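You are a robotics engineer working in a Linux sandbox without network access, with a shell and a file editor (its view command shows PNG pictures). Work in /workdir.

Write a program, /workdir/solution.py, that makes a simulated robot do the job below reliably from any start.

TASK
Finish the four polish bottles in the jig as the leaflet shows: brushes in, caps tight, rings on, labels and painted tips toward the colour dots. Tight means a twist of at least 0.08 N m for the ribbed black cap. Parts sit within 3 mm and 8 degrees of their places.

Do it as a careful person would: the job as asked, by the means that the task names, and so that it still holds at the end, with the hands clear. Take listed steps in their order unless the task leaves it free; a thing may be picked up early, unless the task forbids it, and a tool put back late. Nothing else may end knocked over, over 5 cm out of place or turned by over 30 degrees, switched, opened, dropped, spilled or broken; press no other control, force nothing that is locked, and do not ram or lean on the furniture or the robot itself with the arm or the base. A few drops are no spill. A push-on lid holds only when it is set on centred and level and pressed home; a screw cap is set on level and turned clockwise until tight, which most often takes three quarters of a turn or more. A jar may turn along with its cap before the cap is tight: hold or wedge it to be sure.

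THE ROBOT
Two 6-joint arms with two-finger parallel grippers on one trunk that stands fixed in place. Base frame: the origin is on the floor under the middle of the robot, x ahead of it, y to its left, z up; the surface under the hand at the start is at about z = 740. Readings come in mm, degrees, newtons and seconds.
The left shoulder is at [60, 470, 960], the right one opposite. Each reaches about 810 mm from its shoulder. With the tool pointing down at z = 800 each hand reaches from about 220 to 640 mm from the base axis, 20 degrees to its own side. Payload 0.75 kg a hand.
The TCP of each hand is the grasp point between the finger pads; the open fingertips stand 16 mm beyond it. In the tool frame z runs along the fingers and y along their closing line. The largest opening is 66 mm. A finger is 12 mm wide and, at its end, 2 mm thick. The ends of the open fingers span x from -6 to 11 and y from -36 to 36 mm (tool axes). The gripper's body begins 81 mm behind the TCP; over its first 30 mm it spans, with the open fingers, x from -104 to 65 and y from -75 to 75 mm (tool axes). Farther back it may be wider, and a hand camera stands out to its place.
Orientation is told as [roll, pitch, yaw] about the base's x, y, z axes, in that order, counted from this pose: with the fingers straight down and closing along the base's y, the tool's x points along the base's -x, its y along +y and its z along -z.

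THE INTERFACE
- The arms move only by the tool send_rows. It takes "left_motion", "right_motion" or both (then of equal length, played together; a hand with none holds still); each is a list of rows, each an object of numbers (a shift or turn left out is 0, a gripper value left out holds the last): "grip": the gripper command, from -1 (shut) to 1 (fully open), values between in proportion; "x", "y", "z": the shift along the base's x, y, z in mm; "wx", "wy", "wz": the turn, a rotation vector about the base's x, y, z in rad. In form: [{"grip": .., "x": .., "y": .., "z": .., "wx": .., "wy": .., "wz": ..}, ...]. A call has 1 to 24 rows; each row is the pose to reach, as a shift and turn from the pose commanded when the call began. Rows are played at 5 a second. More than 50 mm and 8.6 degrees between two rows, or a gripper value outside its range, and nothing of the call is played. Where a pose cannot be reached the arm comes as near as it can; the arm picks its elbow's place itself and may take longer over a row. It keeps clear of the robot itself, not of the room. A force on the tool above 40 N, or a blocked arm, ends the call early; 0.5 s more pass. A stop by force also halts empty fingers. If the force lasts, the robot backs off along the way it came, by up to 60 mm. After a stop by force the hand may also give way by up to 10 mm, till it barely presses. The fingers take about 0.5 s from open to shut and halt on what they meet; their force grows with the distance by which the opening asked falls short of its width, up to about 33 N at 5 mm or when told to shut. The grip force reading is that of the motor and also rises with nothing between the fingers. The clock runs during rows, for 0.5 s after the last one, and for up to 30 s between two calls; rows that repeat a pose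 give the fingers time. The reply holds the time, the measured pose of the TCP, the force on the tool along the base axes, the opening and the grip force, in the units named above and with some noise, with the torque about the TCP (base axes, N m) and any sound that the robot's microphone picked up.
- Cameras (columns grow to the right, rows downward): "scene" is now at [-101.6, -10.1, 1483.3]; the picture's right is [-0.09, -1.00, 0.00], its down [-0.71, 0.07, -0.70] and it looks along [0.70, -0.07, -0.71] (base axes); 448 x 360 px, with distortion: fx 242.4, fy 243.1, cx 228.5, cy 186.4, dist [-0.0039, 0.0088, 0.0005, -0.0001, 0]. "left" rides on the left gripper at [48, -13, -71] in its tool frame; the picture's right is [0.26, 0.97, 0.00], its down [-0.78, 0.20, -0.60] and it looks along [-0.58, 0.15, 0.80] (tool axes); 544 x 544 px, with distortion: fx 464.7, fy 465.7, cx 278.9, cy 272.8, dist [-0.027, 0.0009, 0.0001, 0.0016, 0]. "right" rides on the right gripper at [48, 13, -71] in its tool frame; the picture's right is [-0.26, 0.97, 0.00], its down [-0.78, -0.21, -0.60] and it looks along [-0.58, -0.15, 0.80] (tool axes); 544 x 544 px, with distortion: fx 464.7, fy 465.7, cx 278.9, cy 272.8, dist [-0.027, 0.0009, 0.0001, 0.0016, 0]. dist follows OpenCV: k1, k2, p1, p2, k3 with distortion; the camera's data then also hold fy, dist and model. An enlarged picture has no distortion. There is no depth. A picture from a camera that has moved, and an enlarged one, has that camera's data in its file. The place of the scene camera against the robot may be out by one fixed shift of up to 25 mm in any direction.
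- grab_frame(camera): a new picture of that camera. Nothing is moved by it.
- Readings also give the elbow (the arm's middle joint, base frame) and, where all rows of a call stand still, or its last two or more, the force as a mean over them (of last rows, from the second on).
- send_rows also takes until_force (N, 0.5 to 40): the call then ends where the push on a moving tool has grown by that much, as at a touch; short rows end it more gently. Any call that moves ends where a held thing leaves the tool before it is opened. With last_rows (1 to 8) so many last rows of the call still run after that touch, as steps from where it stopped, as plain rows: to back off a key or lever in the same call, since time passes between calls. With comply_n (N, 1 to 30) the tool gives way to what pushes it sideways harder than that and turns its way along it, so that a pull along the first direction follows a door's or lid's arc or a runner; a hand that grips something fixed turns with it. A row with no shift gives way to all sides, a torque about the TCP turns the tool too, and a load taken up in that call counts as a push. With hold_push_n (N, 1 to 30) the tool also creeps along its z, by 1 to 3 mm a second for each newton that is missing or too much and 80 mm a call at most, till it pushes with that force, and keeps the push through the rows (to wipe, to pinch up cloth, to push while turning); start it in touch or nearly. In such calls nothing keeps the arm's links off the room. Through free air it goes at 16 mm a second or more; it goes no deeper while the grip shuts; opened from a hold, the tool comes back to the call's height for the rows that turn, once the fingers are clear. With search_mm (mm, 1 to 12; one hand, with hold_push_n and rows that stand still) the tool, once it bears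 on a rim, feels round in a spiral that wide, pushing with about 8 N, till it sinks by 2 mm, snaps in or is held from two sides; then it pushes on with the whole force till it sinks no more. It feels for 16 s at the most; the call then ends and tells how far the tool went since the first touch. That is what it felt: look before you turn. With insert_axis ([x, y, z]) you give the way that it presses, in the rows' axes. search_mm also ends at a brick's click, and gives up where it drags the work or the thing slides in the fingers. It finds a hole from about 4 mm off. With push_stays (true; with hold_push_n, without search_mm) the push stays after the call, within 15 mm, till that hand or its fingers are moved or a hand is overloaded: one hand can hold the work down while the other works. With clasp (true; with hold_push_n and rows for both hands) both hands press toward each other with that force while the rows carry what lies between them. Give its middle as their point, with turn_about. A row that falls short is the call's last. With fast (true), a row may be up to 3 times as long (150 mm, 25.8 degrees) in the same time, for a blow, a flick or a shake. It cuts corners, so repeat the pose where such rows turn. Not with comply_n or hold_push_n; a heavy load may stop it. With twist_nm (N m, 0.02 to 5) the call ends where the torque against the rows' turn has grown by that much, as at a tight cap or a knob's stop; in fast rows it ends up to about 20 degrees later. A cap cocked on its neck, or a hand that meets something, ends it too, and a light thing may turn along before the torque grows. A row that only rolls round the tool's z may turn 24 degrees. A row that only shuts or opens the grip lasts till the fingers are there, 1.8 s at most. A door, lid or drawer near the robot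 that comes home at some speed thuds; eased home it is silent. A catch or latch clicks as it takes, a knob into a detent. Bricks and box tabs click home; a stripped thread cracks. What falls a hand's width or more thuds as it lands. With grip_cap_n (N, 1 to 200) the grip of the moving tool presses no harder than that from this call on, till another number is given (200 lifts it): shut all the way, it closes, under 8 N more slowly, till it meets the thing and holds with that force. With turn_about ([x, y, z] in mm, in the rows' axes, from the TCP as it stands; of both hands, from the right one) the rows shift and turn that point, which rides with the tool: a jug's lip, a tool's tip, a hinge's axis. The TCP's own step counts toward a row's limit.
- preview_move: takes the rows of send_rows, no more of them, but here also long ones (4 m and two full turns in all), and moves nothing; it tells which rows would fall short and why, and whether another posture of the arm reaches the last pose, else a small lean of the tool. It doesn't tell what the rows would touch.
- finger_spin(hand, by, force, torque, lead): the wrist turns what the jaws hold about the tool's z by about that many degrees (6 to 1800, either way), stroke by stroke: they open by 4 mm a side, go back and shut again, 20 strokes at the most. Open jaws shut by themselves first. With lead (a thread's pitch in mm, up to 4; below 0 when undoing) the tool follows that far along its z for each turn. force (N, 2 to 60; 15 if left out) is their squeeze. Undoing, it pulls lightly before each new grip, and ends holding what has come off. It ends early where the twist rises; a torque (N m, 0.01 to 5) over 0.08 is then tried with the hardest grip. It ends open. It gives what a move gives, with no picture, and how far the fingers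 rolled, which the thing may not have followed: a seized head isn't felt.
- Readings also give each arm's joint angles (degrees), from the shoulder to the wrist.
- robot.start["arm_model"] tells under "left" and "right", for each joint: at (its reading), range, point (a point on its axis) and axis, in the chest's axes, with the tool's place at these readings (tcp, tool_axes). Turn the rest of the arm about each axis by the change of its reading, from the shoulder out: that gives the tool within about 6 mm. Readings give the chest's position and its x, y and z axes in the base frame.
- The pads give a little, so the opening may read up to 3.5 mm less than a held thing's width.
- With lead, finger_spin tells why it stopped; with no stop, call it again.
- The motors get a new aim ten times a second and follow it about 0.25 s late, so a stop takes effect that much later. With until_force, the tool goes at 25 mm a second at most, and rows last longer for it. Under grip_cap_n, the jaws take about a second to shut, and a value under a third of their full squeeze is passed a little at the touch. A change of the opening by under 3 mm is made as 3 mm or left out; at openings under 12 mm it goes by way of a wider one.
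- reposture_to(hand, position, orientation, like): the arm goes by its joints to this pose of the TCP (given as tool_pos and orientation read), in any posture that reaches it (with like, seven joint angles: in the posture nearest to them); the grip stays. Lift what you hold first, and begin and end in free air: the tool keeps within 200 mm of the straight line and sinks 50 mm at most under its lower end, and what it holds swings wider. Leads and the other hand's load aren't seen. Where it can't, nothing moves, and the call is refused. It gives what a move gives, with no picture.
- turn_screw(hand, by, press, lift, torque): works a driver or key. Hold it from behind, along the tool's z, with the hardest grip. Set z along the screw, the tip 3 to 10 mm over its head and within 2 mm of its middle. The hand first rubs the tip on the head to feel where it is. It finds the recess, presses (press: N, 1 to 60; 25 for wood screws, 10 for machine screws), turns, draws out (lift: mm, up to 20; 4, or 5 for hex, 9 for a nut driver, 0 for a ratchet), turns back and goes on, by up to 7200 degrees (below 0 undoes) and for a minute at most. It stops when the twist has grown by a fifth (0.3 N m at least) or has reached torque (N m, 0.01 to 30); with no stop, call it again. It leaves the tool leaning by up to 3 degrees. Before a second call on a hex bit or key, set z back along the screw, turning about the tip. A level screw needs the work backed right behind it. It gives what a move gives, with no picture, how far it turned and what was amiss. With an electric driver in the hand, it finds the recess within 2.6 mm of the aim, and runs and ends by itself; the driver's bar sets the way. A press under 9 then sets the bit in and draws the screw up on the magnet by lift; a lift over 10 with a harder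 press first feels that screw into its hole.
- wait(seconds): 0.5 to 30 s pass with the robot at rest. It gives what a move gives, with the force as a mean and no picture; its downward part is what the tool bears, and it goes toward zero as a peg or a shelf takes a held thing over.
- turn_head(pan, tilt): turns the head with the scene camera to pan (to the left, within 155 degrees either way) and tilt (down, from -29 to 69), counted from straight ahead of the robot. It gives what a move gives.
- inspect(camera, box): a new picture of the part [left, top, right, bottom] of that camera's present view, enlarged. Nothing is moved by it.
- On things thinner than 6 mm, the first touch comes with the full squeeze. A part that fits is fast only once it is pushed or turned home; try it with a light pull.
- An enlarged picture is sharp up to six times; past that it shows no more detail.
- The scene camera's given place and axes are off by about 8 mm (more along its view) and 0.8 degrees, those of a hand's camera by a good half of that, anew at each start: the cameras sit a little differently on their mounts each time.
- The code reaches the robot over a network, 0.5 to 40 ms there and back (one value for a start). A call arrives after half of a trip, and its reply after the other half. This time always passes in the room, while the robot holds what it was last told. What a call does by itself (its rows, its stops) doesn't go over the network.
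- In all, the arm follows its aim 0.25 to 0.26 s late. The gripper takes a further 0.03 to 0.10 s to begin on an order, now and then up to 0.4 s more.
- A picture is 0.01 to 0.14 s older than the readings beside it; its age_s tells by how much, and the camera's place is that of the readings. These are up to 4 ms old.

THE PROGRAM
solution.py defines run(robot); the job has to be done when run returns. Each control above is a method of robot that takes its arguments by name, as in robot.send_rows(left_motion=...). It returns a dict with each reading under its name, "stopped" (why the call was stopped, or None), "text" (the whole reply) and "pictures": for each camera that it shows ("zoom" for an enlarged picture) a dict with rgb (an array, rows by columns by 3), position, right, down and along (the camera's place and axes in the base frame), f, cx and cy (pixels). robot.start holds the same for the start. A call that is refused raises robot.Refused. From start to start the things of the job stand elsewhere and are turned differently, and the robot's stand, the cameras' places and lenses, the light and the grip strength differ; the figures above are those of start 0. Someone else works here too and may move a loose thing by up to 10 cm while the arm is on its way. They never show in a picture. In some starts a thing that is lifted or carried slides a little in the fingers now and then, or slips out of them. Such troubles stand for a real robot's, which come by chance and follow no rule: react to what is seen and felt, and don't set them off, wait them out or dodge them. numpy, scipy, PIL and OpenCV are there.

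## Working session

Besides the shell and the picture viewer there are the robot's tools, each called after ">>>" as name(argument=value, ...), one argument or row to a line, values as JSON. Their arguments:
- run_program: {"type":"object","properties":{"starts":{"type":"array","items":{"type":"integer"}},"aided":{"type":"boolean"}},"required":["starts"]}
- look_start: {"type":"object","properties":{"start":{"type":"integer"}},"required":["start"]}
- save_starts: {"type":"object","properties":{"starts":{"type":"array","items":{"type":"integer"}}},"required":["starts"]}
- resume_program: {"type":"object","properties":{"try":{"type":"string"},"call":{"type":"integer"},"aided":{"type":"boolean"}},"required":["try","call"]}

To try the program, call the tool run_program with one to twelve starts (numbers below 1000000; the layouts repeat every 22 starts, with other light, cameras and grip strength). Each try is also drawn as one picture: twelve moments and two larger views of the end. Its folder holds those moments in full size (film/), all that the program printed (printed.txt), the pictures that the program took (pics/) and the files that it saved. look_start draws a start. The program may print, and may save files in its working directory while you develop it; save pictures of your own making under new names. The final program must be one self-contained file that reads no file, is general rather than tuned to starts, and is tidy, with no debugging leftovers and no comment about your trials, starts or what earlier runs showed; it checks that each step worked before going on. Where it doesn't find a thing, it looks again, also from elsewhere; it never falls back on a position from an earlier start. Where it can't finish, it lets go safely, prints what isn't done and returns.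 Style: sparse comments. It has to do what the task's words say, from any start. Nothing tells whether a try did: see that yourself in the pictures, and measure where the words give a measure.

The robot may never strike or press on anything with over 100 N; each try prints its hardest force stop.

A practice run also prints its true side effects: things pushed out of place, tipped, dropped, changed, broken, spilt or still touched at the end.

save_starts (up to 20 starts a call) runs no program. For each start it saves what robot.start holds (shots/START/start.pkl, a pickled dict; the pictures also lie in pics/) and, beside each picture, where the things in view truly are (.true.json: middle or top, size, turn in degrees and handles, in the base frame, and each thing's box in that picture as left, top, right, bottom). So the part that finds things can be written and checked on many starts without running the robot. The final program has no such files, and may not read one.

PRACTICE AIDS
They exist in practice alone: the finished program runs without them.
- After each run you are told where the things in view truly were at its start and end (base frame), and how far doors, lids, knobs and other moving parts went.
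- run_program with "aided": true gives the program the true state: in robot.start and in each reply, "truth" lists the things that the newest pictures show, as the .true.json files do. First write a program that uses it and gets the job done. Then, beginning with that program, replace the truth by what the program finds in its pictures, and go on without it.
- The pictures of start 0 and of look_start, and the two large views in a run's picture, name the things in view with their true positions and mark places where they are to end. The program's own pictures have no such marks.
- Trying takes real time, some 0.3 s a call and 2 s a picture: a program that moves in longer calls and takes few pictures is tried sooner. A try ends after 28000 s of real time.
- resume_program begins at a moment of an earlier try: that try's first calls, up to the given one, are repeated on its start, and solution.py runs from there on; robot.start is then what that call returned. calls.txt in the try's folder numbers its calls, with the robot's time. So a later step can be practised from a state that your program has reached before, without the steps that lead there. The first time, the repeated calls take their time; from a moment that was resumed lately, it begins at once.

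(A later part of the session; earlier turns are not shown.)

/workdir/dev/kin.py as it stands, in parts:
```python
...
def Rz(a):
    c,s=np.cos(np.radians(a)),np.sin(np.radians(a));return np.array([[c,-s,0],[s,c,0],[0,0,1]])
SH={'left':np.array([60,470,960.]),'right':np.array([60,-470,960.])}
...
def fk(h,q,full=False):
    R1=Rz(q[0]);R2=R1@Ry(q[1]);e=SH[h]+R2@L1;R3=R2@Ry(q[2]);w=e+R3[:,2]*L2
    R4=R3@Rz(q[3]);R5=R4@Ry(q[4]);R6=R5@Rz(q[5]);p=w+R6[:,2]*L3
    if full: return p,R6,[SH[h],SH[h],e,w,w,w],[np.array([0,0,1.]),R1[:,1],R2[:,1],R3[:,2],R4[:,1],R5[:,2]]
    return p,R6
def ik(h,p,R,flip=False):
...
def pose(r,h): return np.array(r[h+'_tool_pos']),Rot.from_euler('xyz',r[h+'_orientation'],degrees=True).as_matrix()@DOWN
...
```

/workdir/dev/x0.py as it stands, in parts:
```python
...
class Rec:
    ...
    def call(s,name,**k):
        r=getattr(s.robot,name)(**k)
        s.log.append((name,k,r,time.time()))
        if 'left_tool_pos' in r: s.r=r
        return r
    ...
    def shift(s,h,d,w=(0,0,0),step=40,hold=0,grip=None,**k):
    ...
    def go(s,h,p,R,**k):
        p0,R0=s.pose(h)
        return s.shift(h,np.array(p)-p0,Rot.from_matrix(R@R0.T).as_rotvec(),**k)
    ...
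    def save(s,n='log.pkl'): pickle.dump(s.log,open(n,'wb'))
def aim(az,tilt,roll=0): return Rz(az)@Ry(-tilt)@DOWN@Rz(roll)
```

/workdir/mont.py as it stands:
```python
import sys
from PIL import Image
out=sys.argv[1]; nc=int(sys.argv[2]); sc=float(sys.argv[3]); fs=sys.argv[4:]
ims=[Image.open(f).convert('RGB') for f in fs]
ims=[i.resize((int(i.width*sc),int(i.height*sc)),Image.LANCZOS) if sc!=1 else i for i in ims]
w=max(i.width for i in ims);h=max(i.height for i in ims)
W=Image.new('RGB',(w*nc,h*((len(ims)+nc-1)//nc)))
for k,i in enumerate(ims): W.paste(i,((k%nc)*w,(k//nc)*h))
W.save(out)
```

>>> run_program(
  starts=[0],
  aided=true,
)

```text
start 0: the program ran to its end; ended at 34 s after 55 calls; force stops 0; side effects: none; picture: runs/006_start0/film.png
truly, at the start (base frame, mm): capping jig middle [527.0, 71.0, 752.0], turned -37.0 degrees; square pink bottle middle [625.0, 238.0, 772.0], turned 152.0 degrees; pink swatch ring middle [542.0, 348.0, 753.0], turned -90.0 degrees; square teal bottle middle [477.0, 272.0, 772.0], turned -90.0 degrees; teal swatch ring middle [713.0, 373.0, 753.0], turned -60.0 degrees; square purple bottle middle [702.0, 277.0, 772.0], turned 101.0 degrees; purple swatch ring middle [476.0, 348.0, 753.0], turned -90.0 degrees; square orange bottle middle [623.0, 296.0, 772.0], turned 150.0 degrees; bottle brush middle [675.0, -209.0, 778.0], turned -90.0 degrees; orange swatch ring middle [538.0, 293.0, 753.0], turned -14.0 degrees; ribbed black cap middle [396.0, -312.0, 750.0], turned -11.0 degrees; ribbed black cap middle [530.0, -243.0, 758.0], turned 138.0 degrees; ribbed black cap middle [432.0, -275.0, 755.0], turned 119.0 degrees; ribbed black cap middle [446.0, -241.0, 758.0], turned -25.0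 degrees; bottle board middle [576.0, 310.0, 744.0], turned -90.0 degrees; brush board middle [576.0, -245.0, 765.0], turned -90.0 degrees
truly, at the end (base frame, mm): capping jig middle [527.0, 71.0, 752.0], turned -37.0 degrees; square pink bottle middle [625.0, 238.0, 772.0], turned 152.0 degrees; bottle brush middle [477.0, -209.0, 778.0], turned -90.0 degrees; pink swatch ring middle [542.0, 348.0, 753.0], turned -90.0 degrees; square teal bottle middle [477.0, 272.0, 772.0], turned -90.0 degrees; bottle brush middle [543.0, -209.0, 778.0], turned -90.0 degrees; teal swatch ring middle [713.0, 373.0, 753.0], turned -60.0 degrees; square purple bottle middle [702.0, 277.0, 772.0], turned 101.0 degrees; bottle brush middle [609.0, -209.0, 778.0], turned -90.0 degrees; purple swatch ring middle [476.0, 348.0, 753.0], turned -90.0 degrees; square orange bottle middle [623.0, 296.0, 772.0], turned 150.0 degrees; bottle brush middle [675.0, -209.0, 778.0], turned -90.0 degrees; orange swatch ring middle [538.0, 293.0, 753.0], turned -14.0 degrees; ribbed black cap middle [396.0, -312.0, 750.0], turned -11.0 degrees; ribbed black cap middle [530.0, -243.0, 758.0], turned 138.0 degrees; ribbed black cap middle [432.0, -275.0, 755.0], turned 119.0 degrees
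t: 33.9
left_tool_pos: [399.7, 297.0, 950.8]
left_orientation: [0.0, 0.2, -20.3]
left_contact_force: [-0.5, 0.5, -2.4]
left_moment: [0.04, -0.07, 0.07]
left_opening: 66.0
left_gripper_force: 0.0
left_joint angles: [27.0, 7.6, 0.0, 101.6, 0.0, 71.0, 6.6]
left_elbow: [147.9, 425.0, 1249.0]
right_tool_pos: [337.2, -329.6, 952.2]
right_orientation: [-0.2, -0.2, 20.3]
right_contact_force: [7.0, 4.1, 0.0]
right_moment: [0.01, -0.1, 0.13]
right_opening: 66.0
right_gripper_force: 0.1
right_joint angles: [27.0, -5.2, 0.0, 117.2, -0.2, 67.9, 6.7]
right_elbow: [88.0, -455.0, 1264.0]
chest position: [0.1, -0.1, 960.0]
chest axes: [[1.0, 0.0, 0.0], [0.0, 1.0, 0.0], [0.0, 0.0, 1.0]]
head pan, tilt: [0.1, 60.0]
```

```bash
cd /workdir/runs/006_start0; ls pics/*.png | tr '\n' ' '; python3 ../../mont.py ../../m1.png 4 0.85 $(ls pics/*.png | tail -n +4 | head -12);  python3 ../../mont.py ../../m2.png 4 0.85 $(ls pics/*.png | tail -n +16)
```

```text
pics/000_left.png pics/000_right.png pics/000_scene.png pics/003_left.png pics/005_left.png pics/008_left.png pics/010_left.png pics/011_zoom.png pics/016_left.png pics/017_zoom.png pics/020_left.png pics/021_zoom.png pics/024_left.png pics/025_zoom.png pics/029_left.png pics/030_zoom.png pics/033_left.png pics/034_zoom.png pics/037_left.png pics/038_zoom.png pics/043_right.png pics/044_zoom.png pics/047_right.png pics/048_zoom.png pics/052_right.png pics/053_zoom.png pics/056_right.png pics/057_zoom.png pics/060_scene.png 
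```

View /workdir/m1.png

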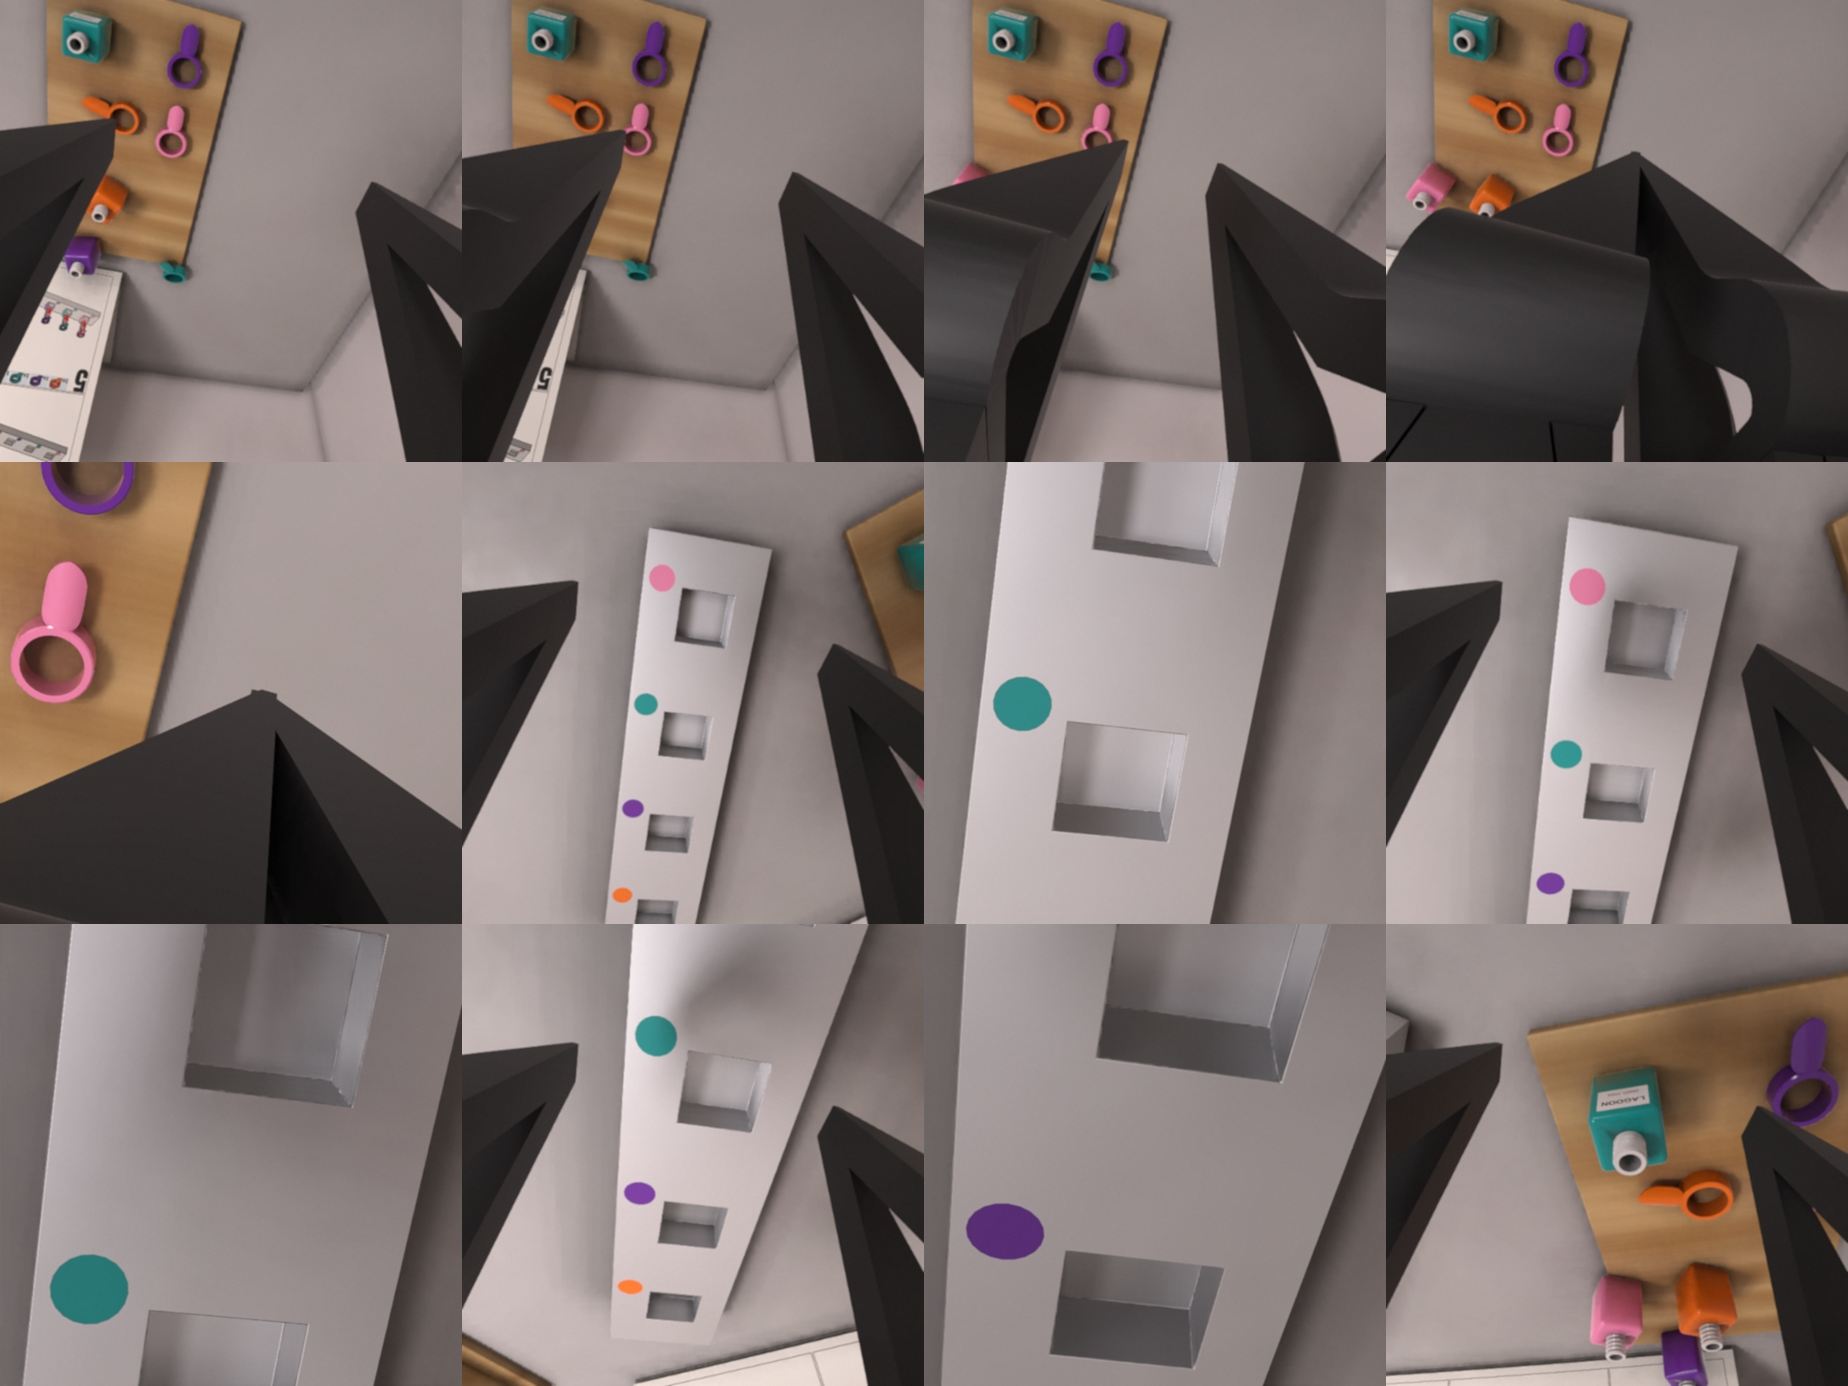

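View /workdir/m2.png

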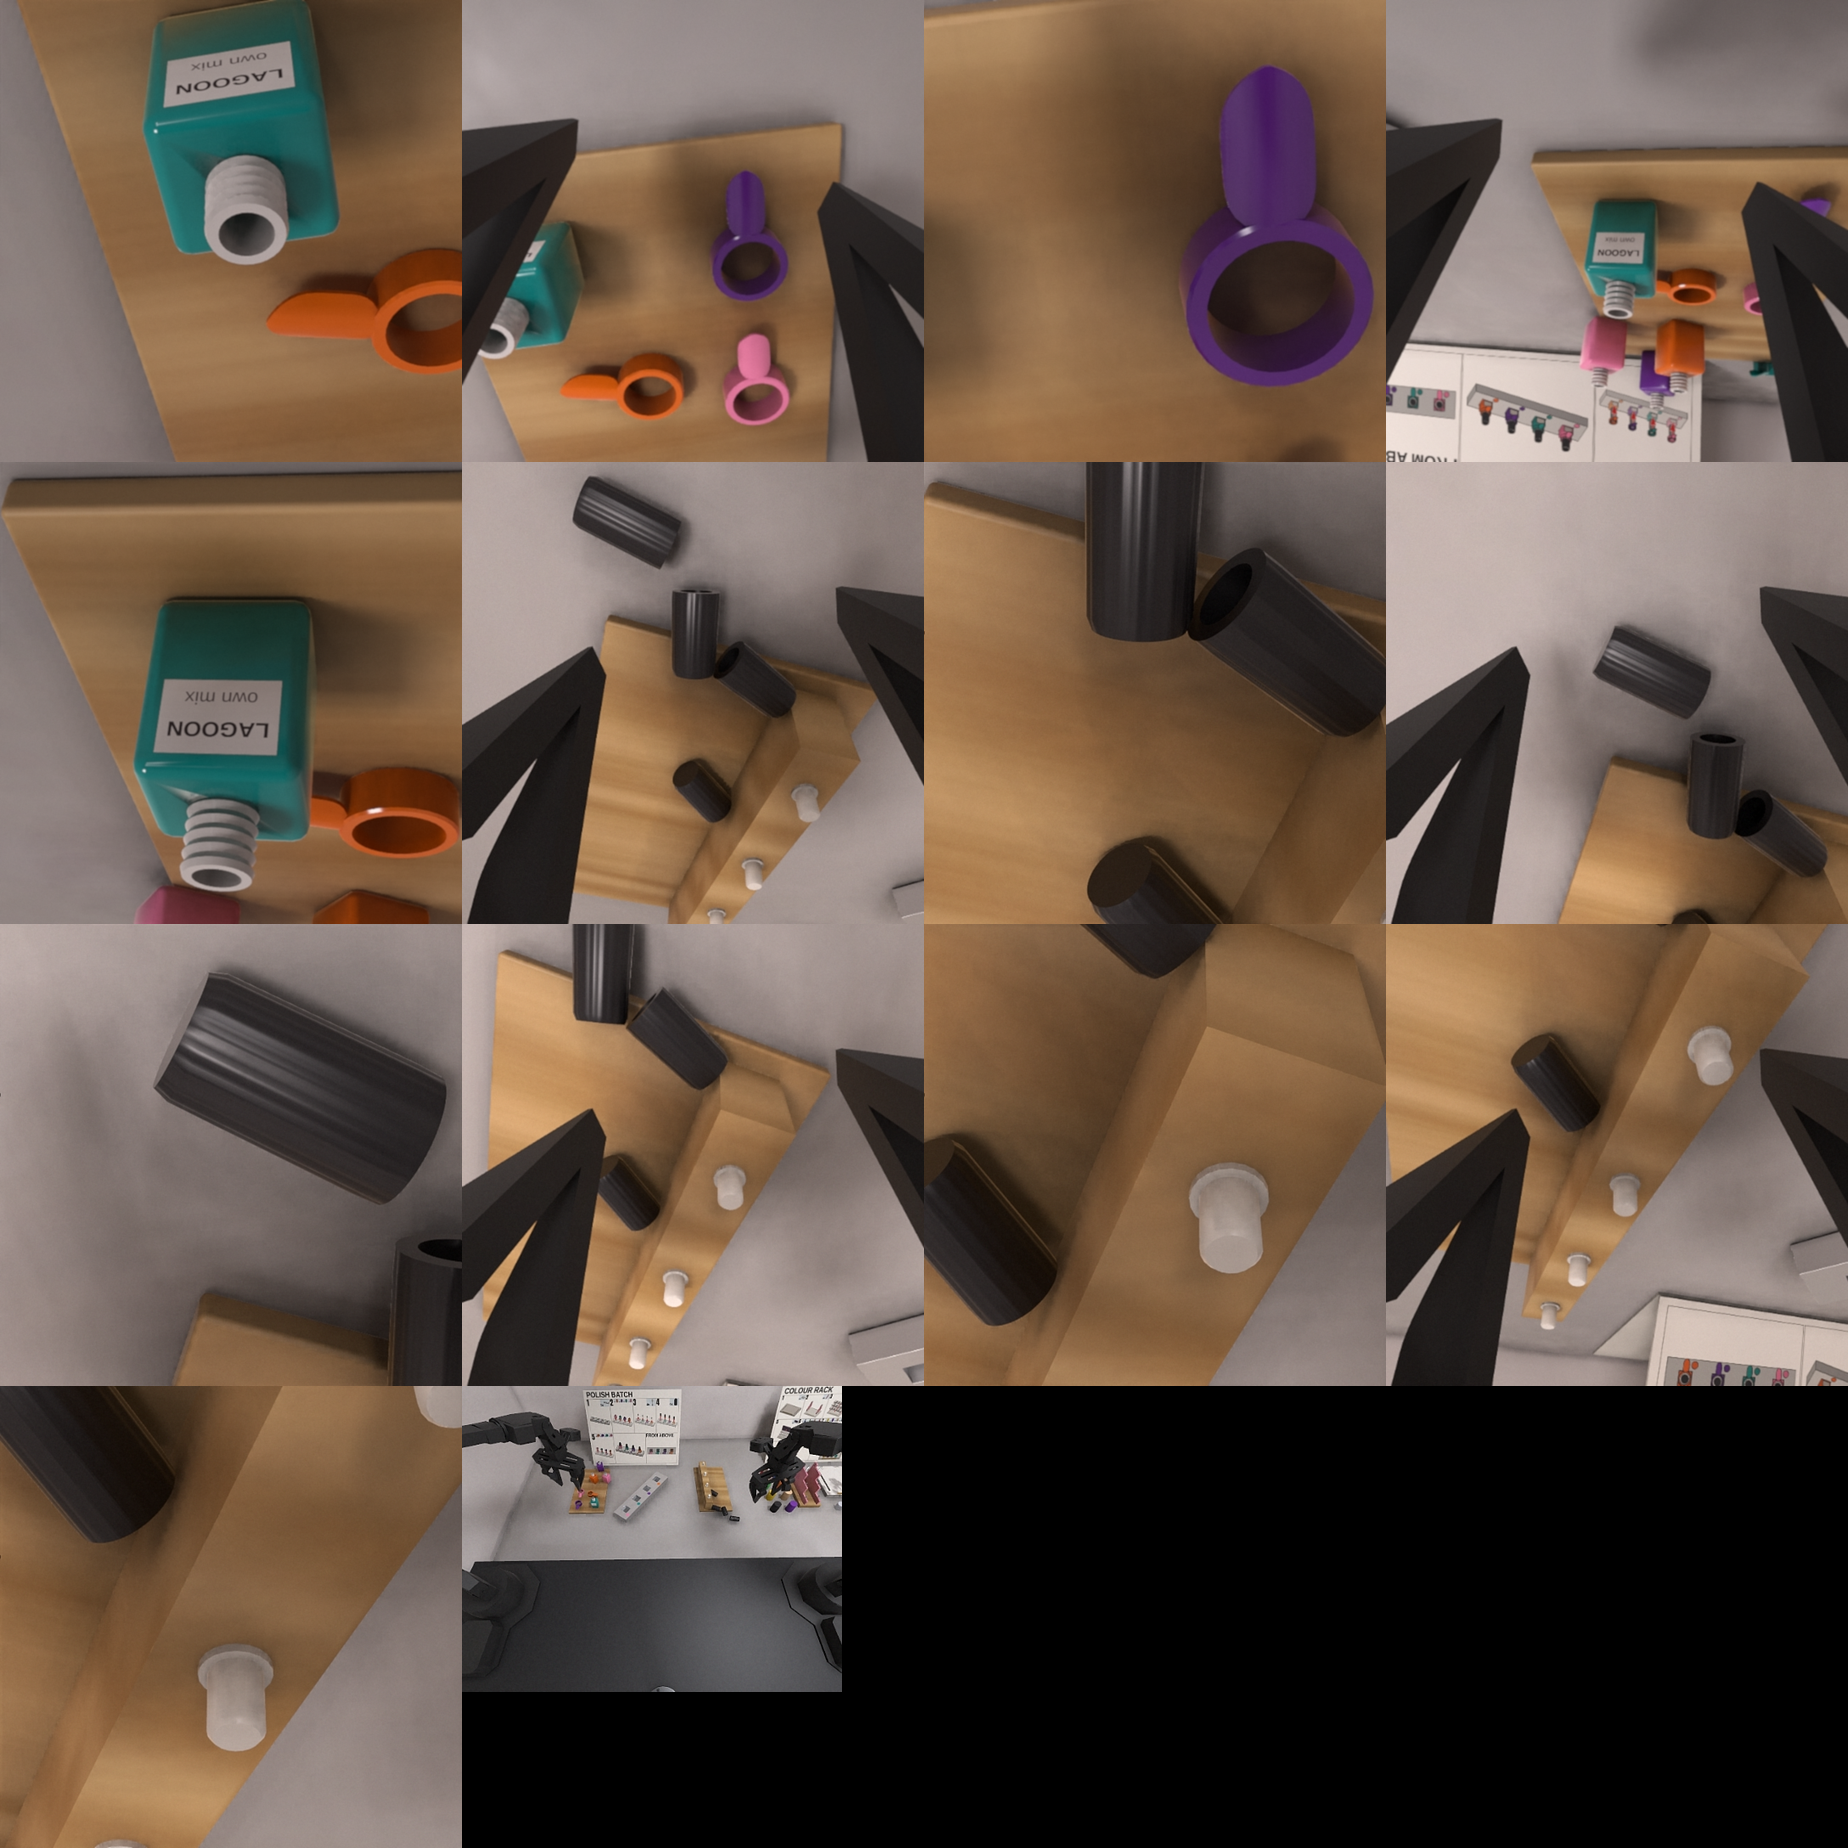

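```bash
cd /workdir/dev; cat > vis0.py <<'EOF'
import cv2, pickle, json
from kin import *
from scipy.optimize import least_squares
def rv(w): return cv2.Rodrigues(np.asarray(w,float))[0]
class View:
    def __init__(s,p):
        s.rgb=p['rgb'];s.C=np.array(p['position'],float)
        s.R=Rot.from_matrix(np.array([p['right'],p['down'],p['along']]).T).as_matrix()
        s.f=np.array([p['f'],p.get('fy',p['f'])]);s.c=np.array([p['cx'],p['cy']]);s.k=np.array(p.get('dist',[0]*5),float)
        s.img=cv2.GaussianBlur(s.rgb.astype(np.float32),(0,0),0.6);s.h,s.w=s.rgb.shape[:2]
    def pc(s,X):
        x=X[...,0]/X[...,2];y=X[...,1]/X[...,2];r=np.minimum(x*x+y*y,4);k=s.k;g=1+r*(k[0]+r*(k[1]+r*k[4]))
        return np.stack([x*g+2*k[2]*x*y+k[3]*(r+2*x*x),y*g+k[2]*(r+2*y*y)+2*k[3]*x*y],-1)*s.f+s.c
    def px(s,P): return s.pc((np.asarray(P)-s.C)@s.R)
    def ray(s,uv):
        uv=np.asarray(uv,float);n=cv2.undistortPoints(((uv-s.c)/s.f).reshape(-1,1,2),np.eye(3),s.k).reshape(uv.shape)
        return np.concatenate([n,np.ones(uv.shape[:-1]+(1,))],-1)@s.R.T
    def hit(s,uv,z):
        d=s.ray(uv);return s.C+d*((z-s.C[2])/d[...,2])[...,None]
def search(v,p,n,rad):
    t=np.arange(-rad-1,rad+1.01,0.5);tn=n[:,::-1]*[1,-1]
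    prof=0
    for o in (-1,0,1):
        q=(p[:,None]+n[:,None]*t[None,:,None]+tn[:,None]*o).astype(np.float32)
        prof=prof+cv2.remap(v.img,q[...,0],q[...,1],cv2.INTER_LINEAR,borderMode=cv2.BORDER_REPLICATE)/3
    g=np.linalg.norm(prof[:,2:]-prof[:,:-2],axis=2);t=t[1:-1]
    pk=(g[:,1:-1]>=g[:,2:])&(g[:,1:-1]>=g[:,:-2])
    sc=np.minimum(g[:,1:-1],25)*pk*np.exp(-0.5*(t[1:-1]/(rad*0.7))**2)
    i=sc.argmax(1)+1;a=np.arange(len(p));g0,g1,g2=g[a,i-1],g[a,i],g[a,i+1]
    d=t[i]+0.25*(g0-g2)/np.minimum(g0-2*g1+g2,-1e-6)
    return d,g1*pk[a,i-1]
def seg(a,b,n):
    a=np.array(a,float);b=np.array(b,float);u=(np.arange(n)+.5)/n
    return a+(b-a)*u[:,None],np.tile((b-a)/np.linalg.norm(b-a),(n,1))
def circ(c,r,n):
    a=np.arange(n)*2*np.pi/n
    return np.array(c)+r*np.stack([np.cos(a),np.sin(a),0*a],1),np.stack([-np.sin(a),np.cos(a),0*a],1)
def rect(x,y,a,b,z,n,m):
    return [seg([x-a,y-b,z],[x+a,y-b,z],n),seg([x+a,y-b,z],[x+a,y+b,z],m),seg([x+a,y+b,z],[x-a,y+b,z],n),seg([x-a,y+b,z],[x-a,y-b,z],m)]
def jig_edges(g):
    pitch,px,py,oy,dx,dy,dr,L,W=g
    E=rect(0,0,L,W,0,60,14)
    for i in range(4):
        x=(i-1.5)*pitch;E+=rect(x,oy,px,py,0,8,8);E.append(circ([x+dx,dy,0],dr,20))
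    return np.vstack([e[0] for e in E]),np.vstack([e[1] for e in E])
def load(run):
    import glob
    return pickle.load(open(glob.glob(f'/workdir/runs/{run}/log.pkl')[0],'rb'))
def draw(v,pts,col=(255,0,0),im=None,sc=1):
    if im is None: im=cv2.resize(v.rgb,None,fx=sc,fy=sc,interpolation=cv2.INTER_CUBIC)
    for p in pts:
        if np.all(np.abs(p)<5000): cv2.circle(im,(int(((p[0]+.5)*sc-.5)*16),int(((p[1]+.5)*sc-.5)*16)),14,col,-1,cv2.LINE_AA,4)
    return im
def show(ims,nc=2,out='/workdir/m1.png'):
    h=max(i.shape[0] for i in ims);w=max(i.shape[1] for i in ims)
    W=np.zeros((h*((len(ims)+nc-1)//nc),w*nc,3),np.uint8)
    for k,i in enumerate(ims): W[(k//nc)*h:(k//nc)*h+i.shape[0],(k%nc)*w:(k%nc)*w+i.shape[1]]=i
    cv2.imwrite(out,W[...,::-1])
EOF
cat > a2.py <<'EOF'
from vis0 import *
L=load('006_start0')
V=[View(p) for n,k,r,t in L[1:] for c,p in r.get('pictures',{}).items()]
v=V[5]
Rj=Rz(-37);pj=np.array([527,71,765.])
# hand picked in 0.85 scale montage
pts=np.array([[649,528],[772,549],[662,577],[646,704],[633,808],[622,895],[682,588],[736,596],[727,648],[675,641],[665,712],[712,717],[704,759],[659,754]],float)
pts=(pts-[462,462])/0.85
print((v.hit(pts,765)-pj)@Rj)
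L=load('005_start0')
for n,k,r,t in L[1:]:
    if n=='inspect' and k['camera']=='scene': break
EOF
python3 a2.py
```

```text
[[-153.75  -31.59    0.  ]
 [-153.69   33.37    0.  ]
 [-130.92  -22.04    0.  ]
 [ -59.92  -22.4     0.  ]
 [   9.4   -22.89    0.  ]
 [  78.11  -23.6     0.  ]
 [-126.9   -10.84    0.  ]
 [-127.05   18.67    0.  ]
 [ -98.35   18.68    0.  ]
 [ -98.29  -10.72    0.  ]
 [ -56.39  -10.95    0.  ]
 [ -56.63   16.89    0.  ]
 [ -29.09   16.4     0.  ]
 [ -29.37  -11.18    0.  ]]
```

```bash
cd /workdir/dev; cat > a2.py <<'EOF'
from vis0 import *
L=load('006_start0')
V=[View(p) for n,k,r,t in L[1:] for c,p in r.get('pictures',{}).items()][5:11]
Rj=Rz(-37);pj=np.array([527,71,765.])
g=np.array([72,15,15,4,-18,-22,7,150,33.])
X=np.zeros((3,6))
def proj(v,x,P): return v.px((P@rv(x[3:]).T+x[:3])@Rj.T+pj)
# initial: from dots
def dots(v):
    hsv=cv2.cvtColor(v.rgb,cv2.COLOR_RGB2HSV);m=((hsv[...,1]>70)&(hsv[...,2]>70)).astype(np.uint8)
    n,l,st,c=cv2.connectedComponentsWithStats(m);return c[1:][st[1:,4]>100]
for k in range(3):
    v=V[2*k];D=np.array([[(i-1.5)*72-18,-22,0] for i in range(4)]);c=dots(v);p=proj(v,X[k],D)
    j=np.linalg.norm(p[:,None]-c,axis=2);ok=j.min(1)<45;t=c[j.argmin(1)][ok];print(p,t)
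    X[k]=least_squares(lambda x:np.r_[(proj(v,x,D[ok])-t).ravel(),x/[5,5,5,.02,.02,.02]],X[k]).x
for rad in (10,6,4,3,2,2):
    obs=[]
    P,T=jig_edges(g)
    for k,v in enumerate(V):
        p=proj(v,X[k//2],P);t=proj(v,X[k//2],P+T*.1)-p;t/=np.linalg.norm(t,axis=1)[:,None];n=t[:,::-1]*[1,-1]
        ok=np.flatnonzero((p>5).all(1)&(p<538).all(1));d,s=search(v,p[ok],n[ok],rad*(2 if k%2 else 1));m=s>3
        obs.append((ok[m],p[ok][m]+n[ok][m]*d[m,None],n[ok][m]))
    def res(z):
        gg=np.r_[z[18:25],150,z[25]];P,_=jig_edges(gg)
        return np.concatenate([((proj(v,z[6*(k//2):6*(k//2)+6],P[o[0]])-o[1])*o[2]).sum(1) for k,(v,o) in enumerate(zip(V,obs))])
    r=least_squares(res,np.r_[X.ravel(),g[:7],g[8]],loss='cauchy',f_scale=rad*.15,x_scale='jac');X=r.x[:18].reshape(3,6);g=np.r_[r.x[18:25],150,r.x[25]]
    print(g,np.median(np.abs(r.fun)))
print(X[:,:3],np.degrees(X[:,3:]))
P,T=jig_edges(g)
show([draw(v,proj(v,X[k//2],P)) for k,v in enumerate(V)][:2],2)
EOF
python3 a2.py
```

```text
[[234.01 146.55]
 [215.95 296.09]
 [201.24 420.97]
 [189.19 525.65]] [[235.38 136.25]
 [216.35 284.89]
 [200.91 407.58]
 [188.42 509.64]]
[[231.91 154.55]
 [207.96 355.  ]
 [189.9  511.41]
 [176.07 634.7 ]] [[236.8  146.3 ]
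 [211.86 343.71]
 [193.33 495.92]]
[[ 254.81 -224.93]
 [ 218.82  138.89]
 [ 201.47  328.08]
 [ 191.55  441.06]] [[228.25 131.55]
 [208.76 316.69]
 [197.69 426.9 ]]
[ 72.08  14.82  14.83   2.91 -17.86 -23.09   6.87 150.    32.96] 0.31975431540367477
[ 72.07  14.83  14.83   2.9  -17.87 -23.11   6.88 150.    32.98] 0.31230251078086124
[ 72.08  14.84  14.82   2.9  -17.87 -23.1    6.88 150.    32.97] 0.30734114998043943
[ 72.09  14.85  14.8    2.87 -17.87 -23.12   6.87 150.    32.98] 0.28975224058066584
[ 72.13  14.86  14.77   2.85 -17.84 -23.12   6.86 150.    33.  ] 0.24993957049828397
[ 72.12  14.87  14.77   2.84 -17.85 -23.13   6.85 150.    33.01] 0.2531436078531111
[[-4.14  0.33 -6.29]
 [-2.44  1.89 -6.36]
 [-0.83  3.04 -5.83]] [[-1.83  1.46 -0.4 ]
 [-1.69  1.44 -0.2 ]
 [-1.51  1.39 -0.14]]
```

View /workdir/m1.png

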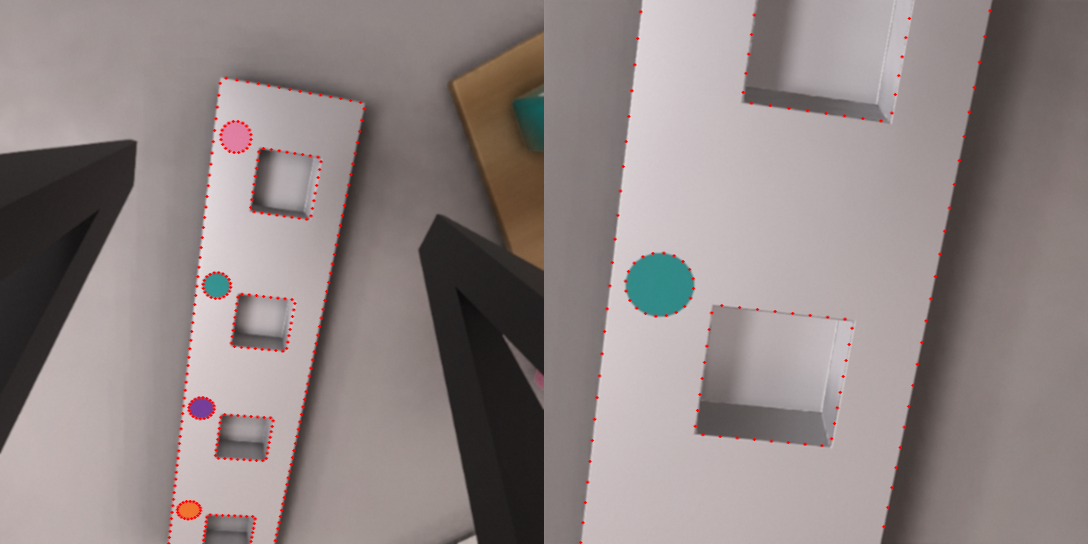

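```bash
cd /workdir/dev; cat >> a2.py <<'EOF'
print(V[1].f,V[1].c,V[1].f[0]/V[0].f[0])
ims=[]
for k,x0 in ((0,-36),(1,-36),(3,-108),(5,36)):
    v=V[k];a=np.arange(-36,36,.15);G=np.stack(np.meshgrid(a+x0,-a),-1);G=np.dstack([G,0*G[...,0]])
    q=proj(v,X[k//2],G.reshape(-1,3)).reshape(len(a),len(a),2).astype(np.float32)
    im=cv2.remap(v.rgb,q[...,0],q[...,1],cv2.INTER_CUBIC).astype(float)
    im=np.clip((im-im.mean())*2+128,0,255).astype(np.uint8)
    for x,y in ((-15,-12),(15,-12),(15,18),(-15,18),(0,33),(0,-33),(-18,-23),(-25,-23),(-11,-23)):
        cv2.drawMarker(im,(round((x+36)/.15),round((36-y)/.15)),(255,0,0),cv2.MARKER_CROSS,14)
    ims.append(im)
show(ims,4)
EOF
python3 a2.py | tail -1
```

```text
[1145.6 1145.6] [269.6 254.1] 2.465246395523994
```

View /workdir/m1.png

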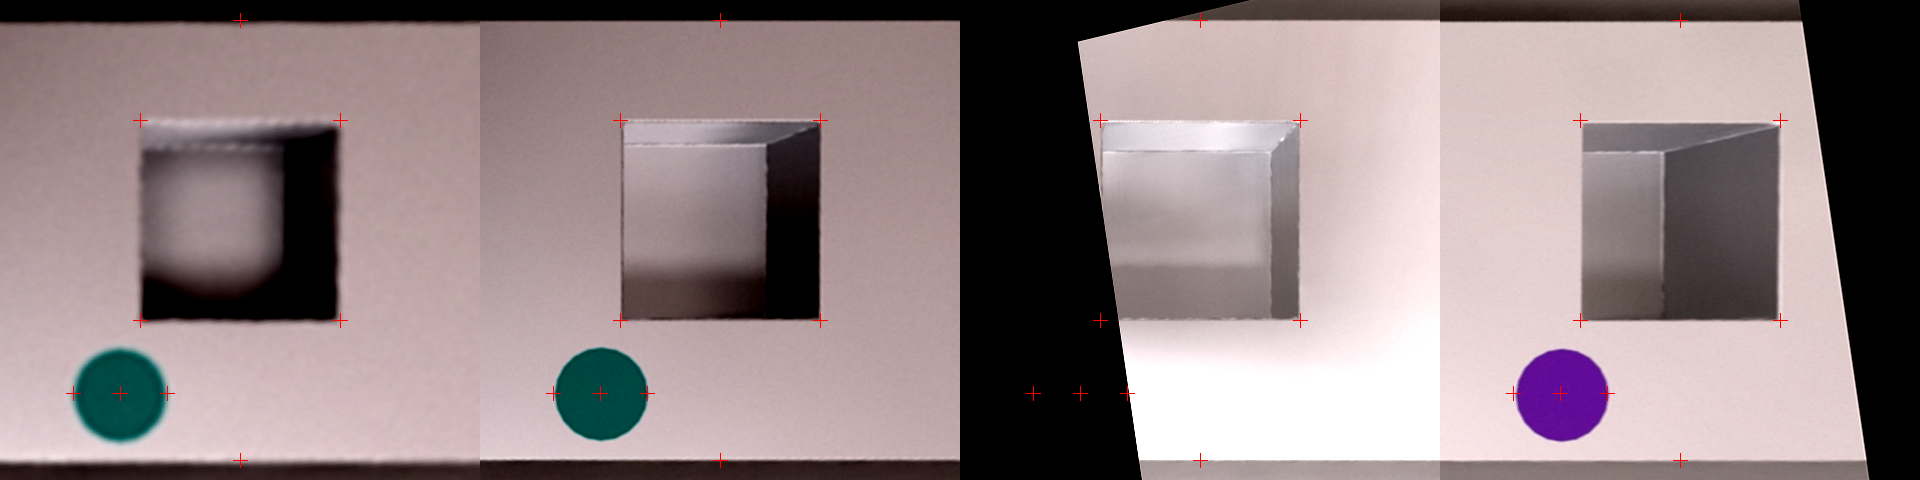

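```bash
cd /workdir; cat dev/x0.py dev/kin.py > solution.py; cat >> solution.py <<'EOF'
def run(robot):
    S=Rec(robot)
    J=[t for t in robot.start['truth'] if t['name']=='capping jig'][0]
    jc=np.array(J['centre'])+[0,0,13];jr=Rz(J['yaw'])
    rng=np.random.default_rng(int(jc[0]+jc[1]))
    park={'left':([330,380,1000],aim(-20,0)),'right':([330,-380,1000],aim(20,0))}
    def jgo(h,q1):
        q0=ik(h,*S.pose(h));n=int(max(2,np.abs(q1-q0).max()/3.5,np.linalg.norm(fk(h,q1)[0]-fk(h,q0)[0])/28))
        P=[fk(h,q0+(q1-q0)*i/n) for i in range(n+1)]
        for a in range(0,n,24):
            rows=[dict(zip(('x','y','z','wx','wy','wz'),map(float,np.r_[p-P[a][0],Rot.from_matrix(R@P[a][1].T).as_rotvec()]))) for p,R in P[a+1:a+25]]
            r=S.call('send_rows',**{h+'_motion':rows})
            if r['stopped']: print(r['stopped'])
    def low(h,q):
        p,R=fk(h,q);B=np.array([[0,0,16],[65,75,-81],[65,-75,-81],[-104,75,-81],[-104,-75,-81]])@R.T+p
        return B[:,2].min() if B[:,0].max()<690 else 0
    for h in park: S.go(h,*park[h])
    for h in park:
        Q=[];sg=1 if h=='left' else -1
        cam=np.array([48,-13*sg,-71.]);al=np.array([-.58,.15*sg,.8])
        while len(Q)<45:
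            tgt=jc+jr@[rng.uniform(-80,80),0,0];p=tgt+[rng.uniform(-330,60),rng.uniform(-300,300),rng.uniform(45,200)]
            az=np.degrees(np.arctan2(*(p-SH[h])[1::-1]));R=aim(az+rng.uniform(-35,35),rng.uniform(-25,50),rng.uniform(-110,110))
            q=ik(h,p,R);c=p+R@cam;d=tgt-c
            if q is None or q[2]<22 or abs(q[3])>50 or abs(q[5])>140 or not 15<q[4]<115 or q[1]>66 or low(h,q)<815: continue
            if d@(R@al)/np.linalg.norm(d)<.95 or -d[2]/np.linalg.norm(d)<.45: continue
            Q.append(q)
        cur=ik(h,*S.pose(h));k=0
        while Q:
            i=np.argmin([np.abs((q-cur)*[2,2,1,1,1,.5]).sum() for q in Q]);q=Q.pop(i)
            if min(low(h,cur+(q-cur)*u) for u in np.linspace(0,1,15))<808: continue
            jgo(h,q);cur=q;S.call('grab_frame',camera=h);k+=1
            if k in (8,25):
                pc,Rc=S.pose(h);q0=ik(h,pc,Rc);ph=np.array([0,0,0,0,0,0.])
                for u in np.r_[np.arange(0,2,.4),np.arange(2,-2,-.4),np.arange(-2,2,.4),np.arange(2,-.1,-.4)]:
                    p1,R1=fk(h,q0+u*np.array([1,-1,1,1,1,1]))
                    S.shift(h,p1-pc,Rot.from_matrix(R1@Rc.T).as_rotvec());pc,Rc=p1,R1
                    S.call('grab_frame',camera=h)
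        S.shift(h,[-40,40*sg,80]);jgo(h,ik(h,*park[h]))
    S.save()
EOF
```

```text
(no output)
```

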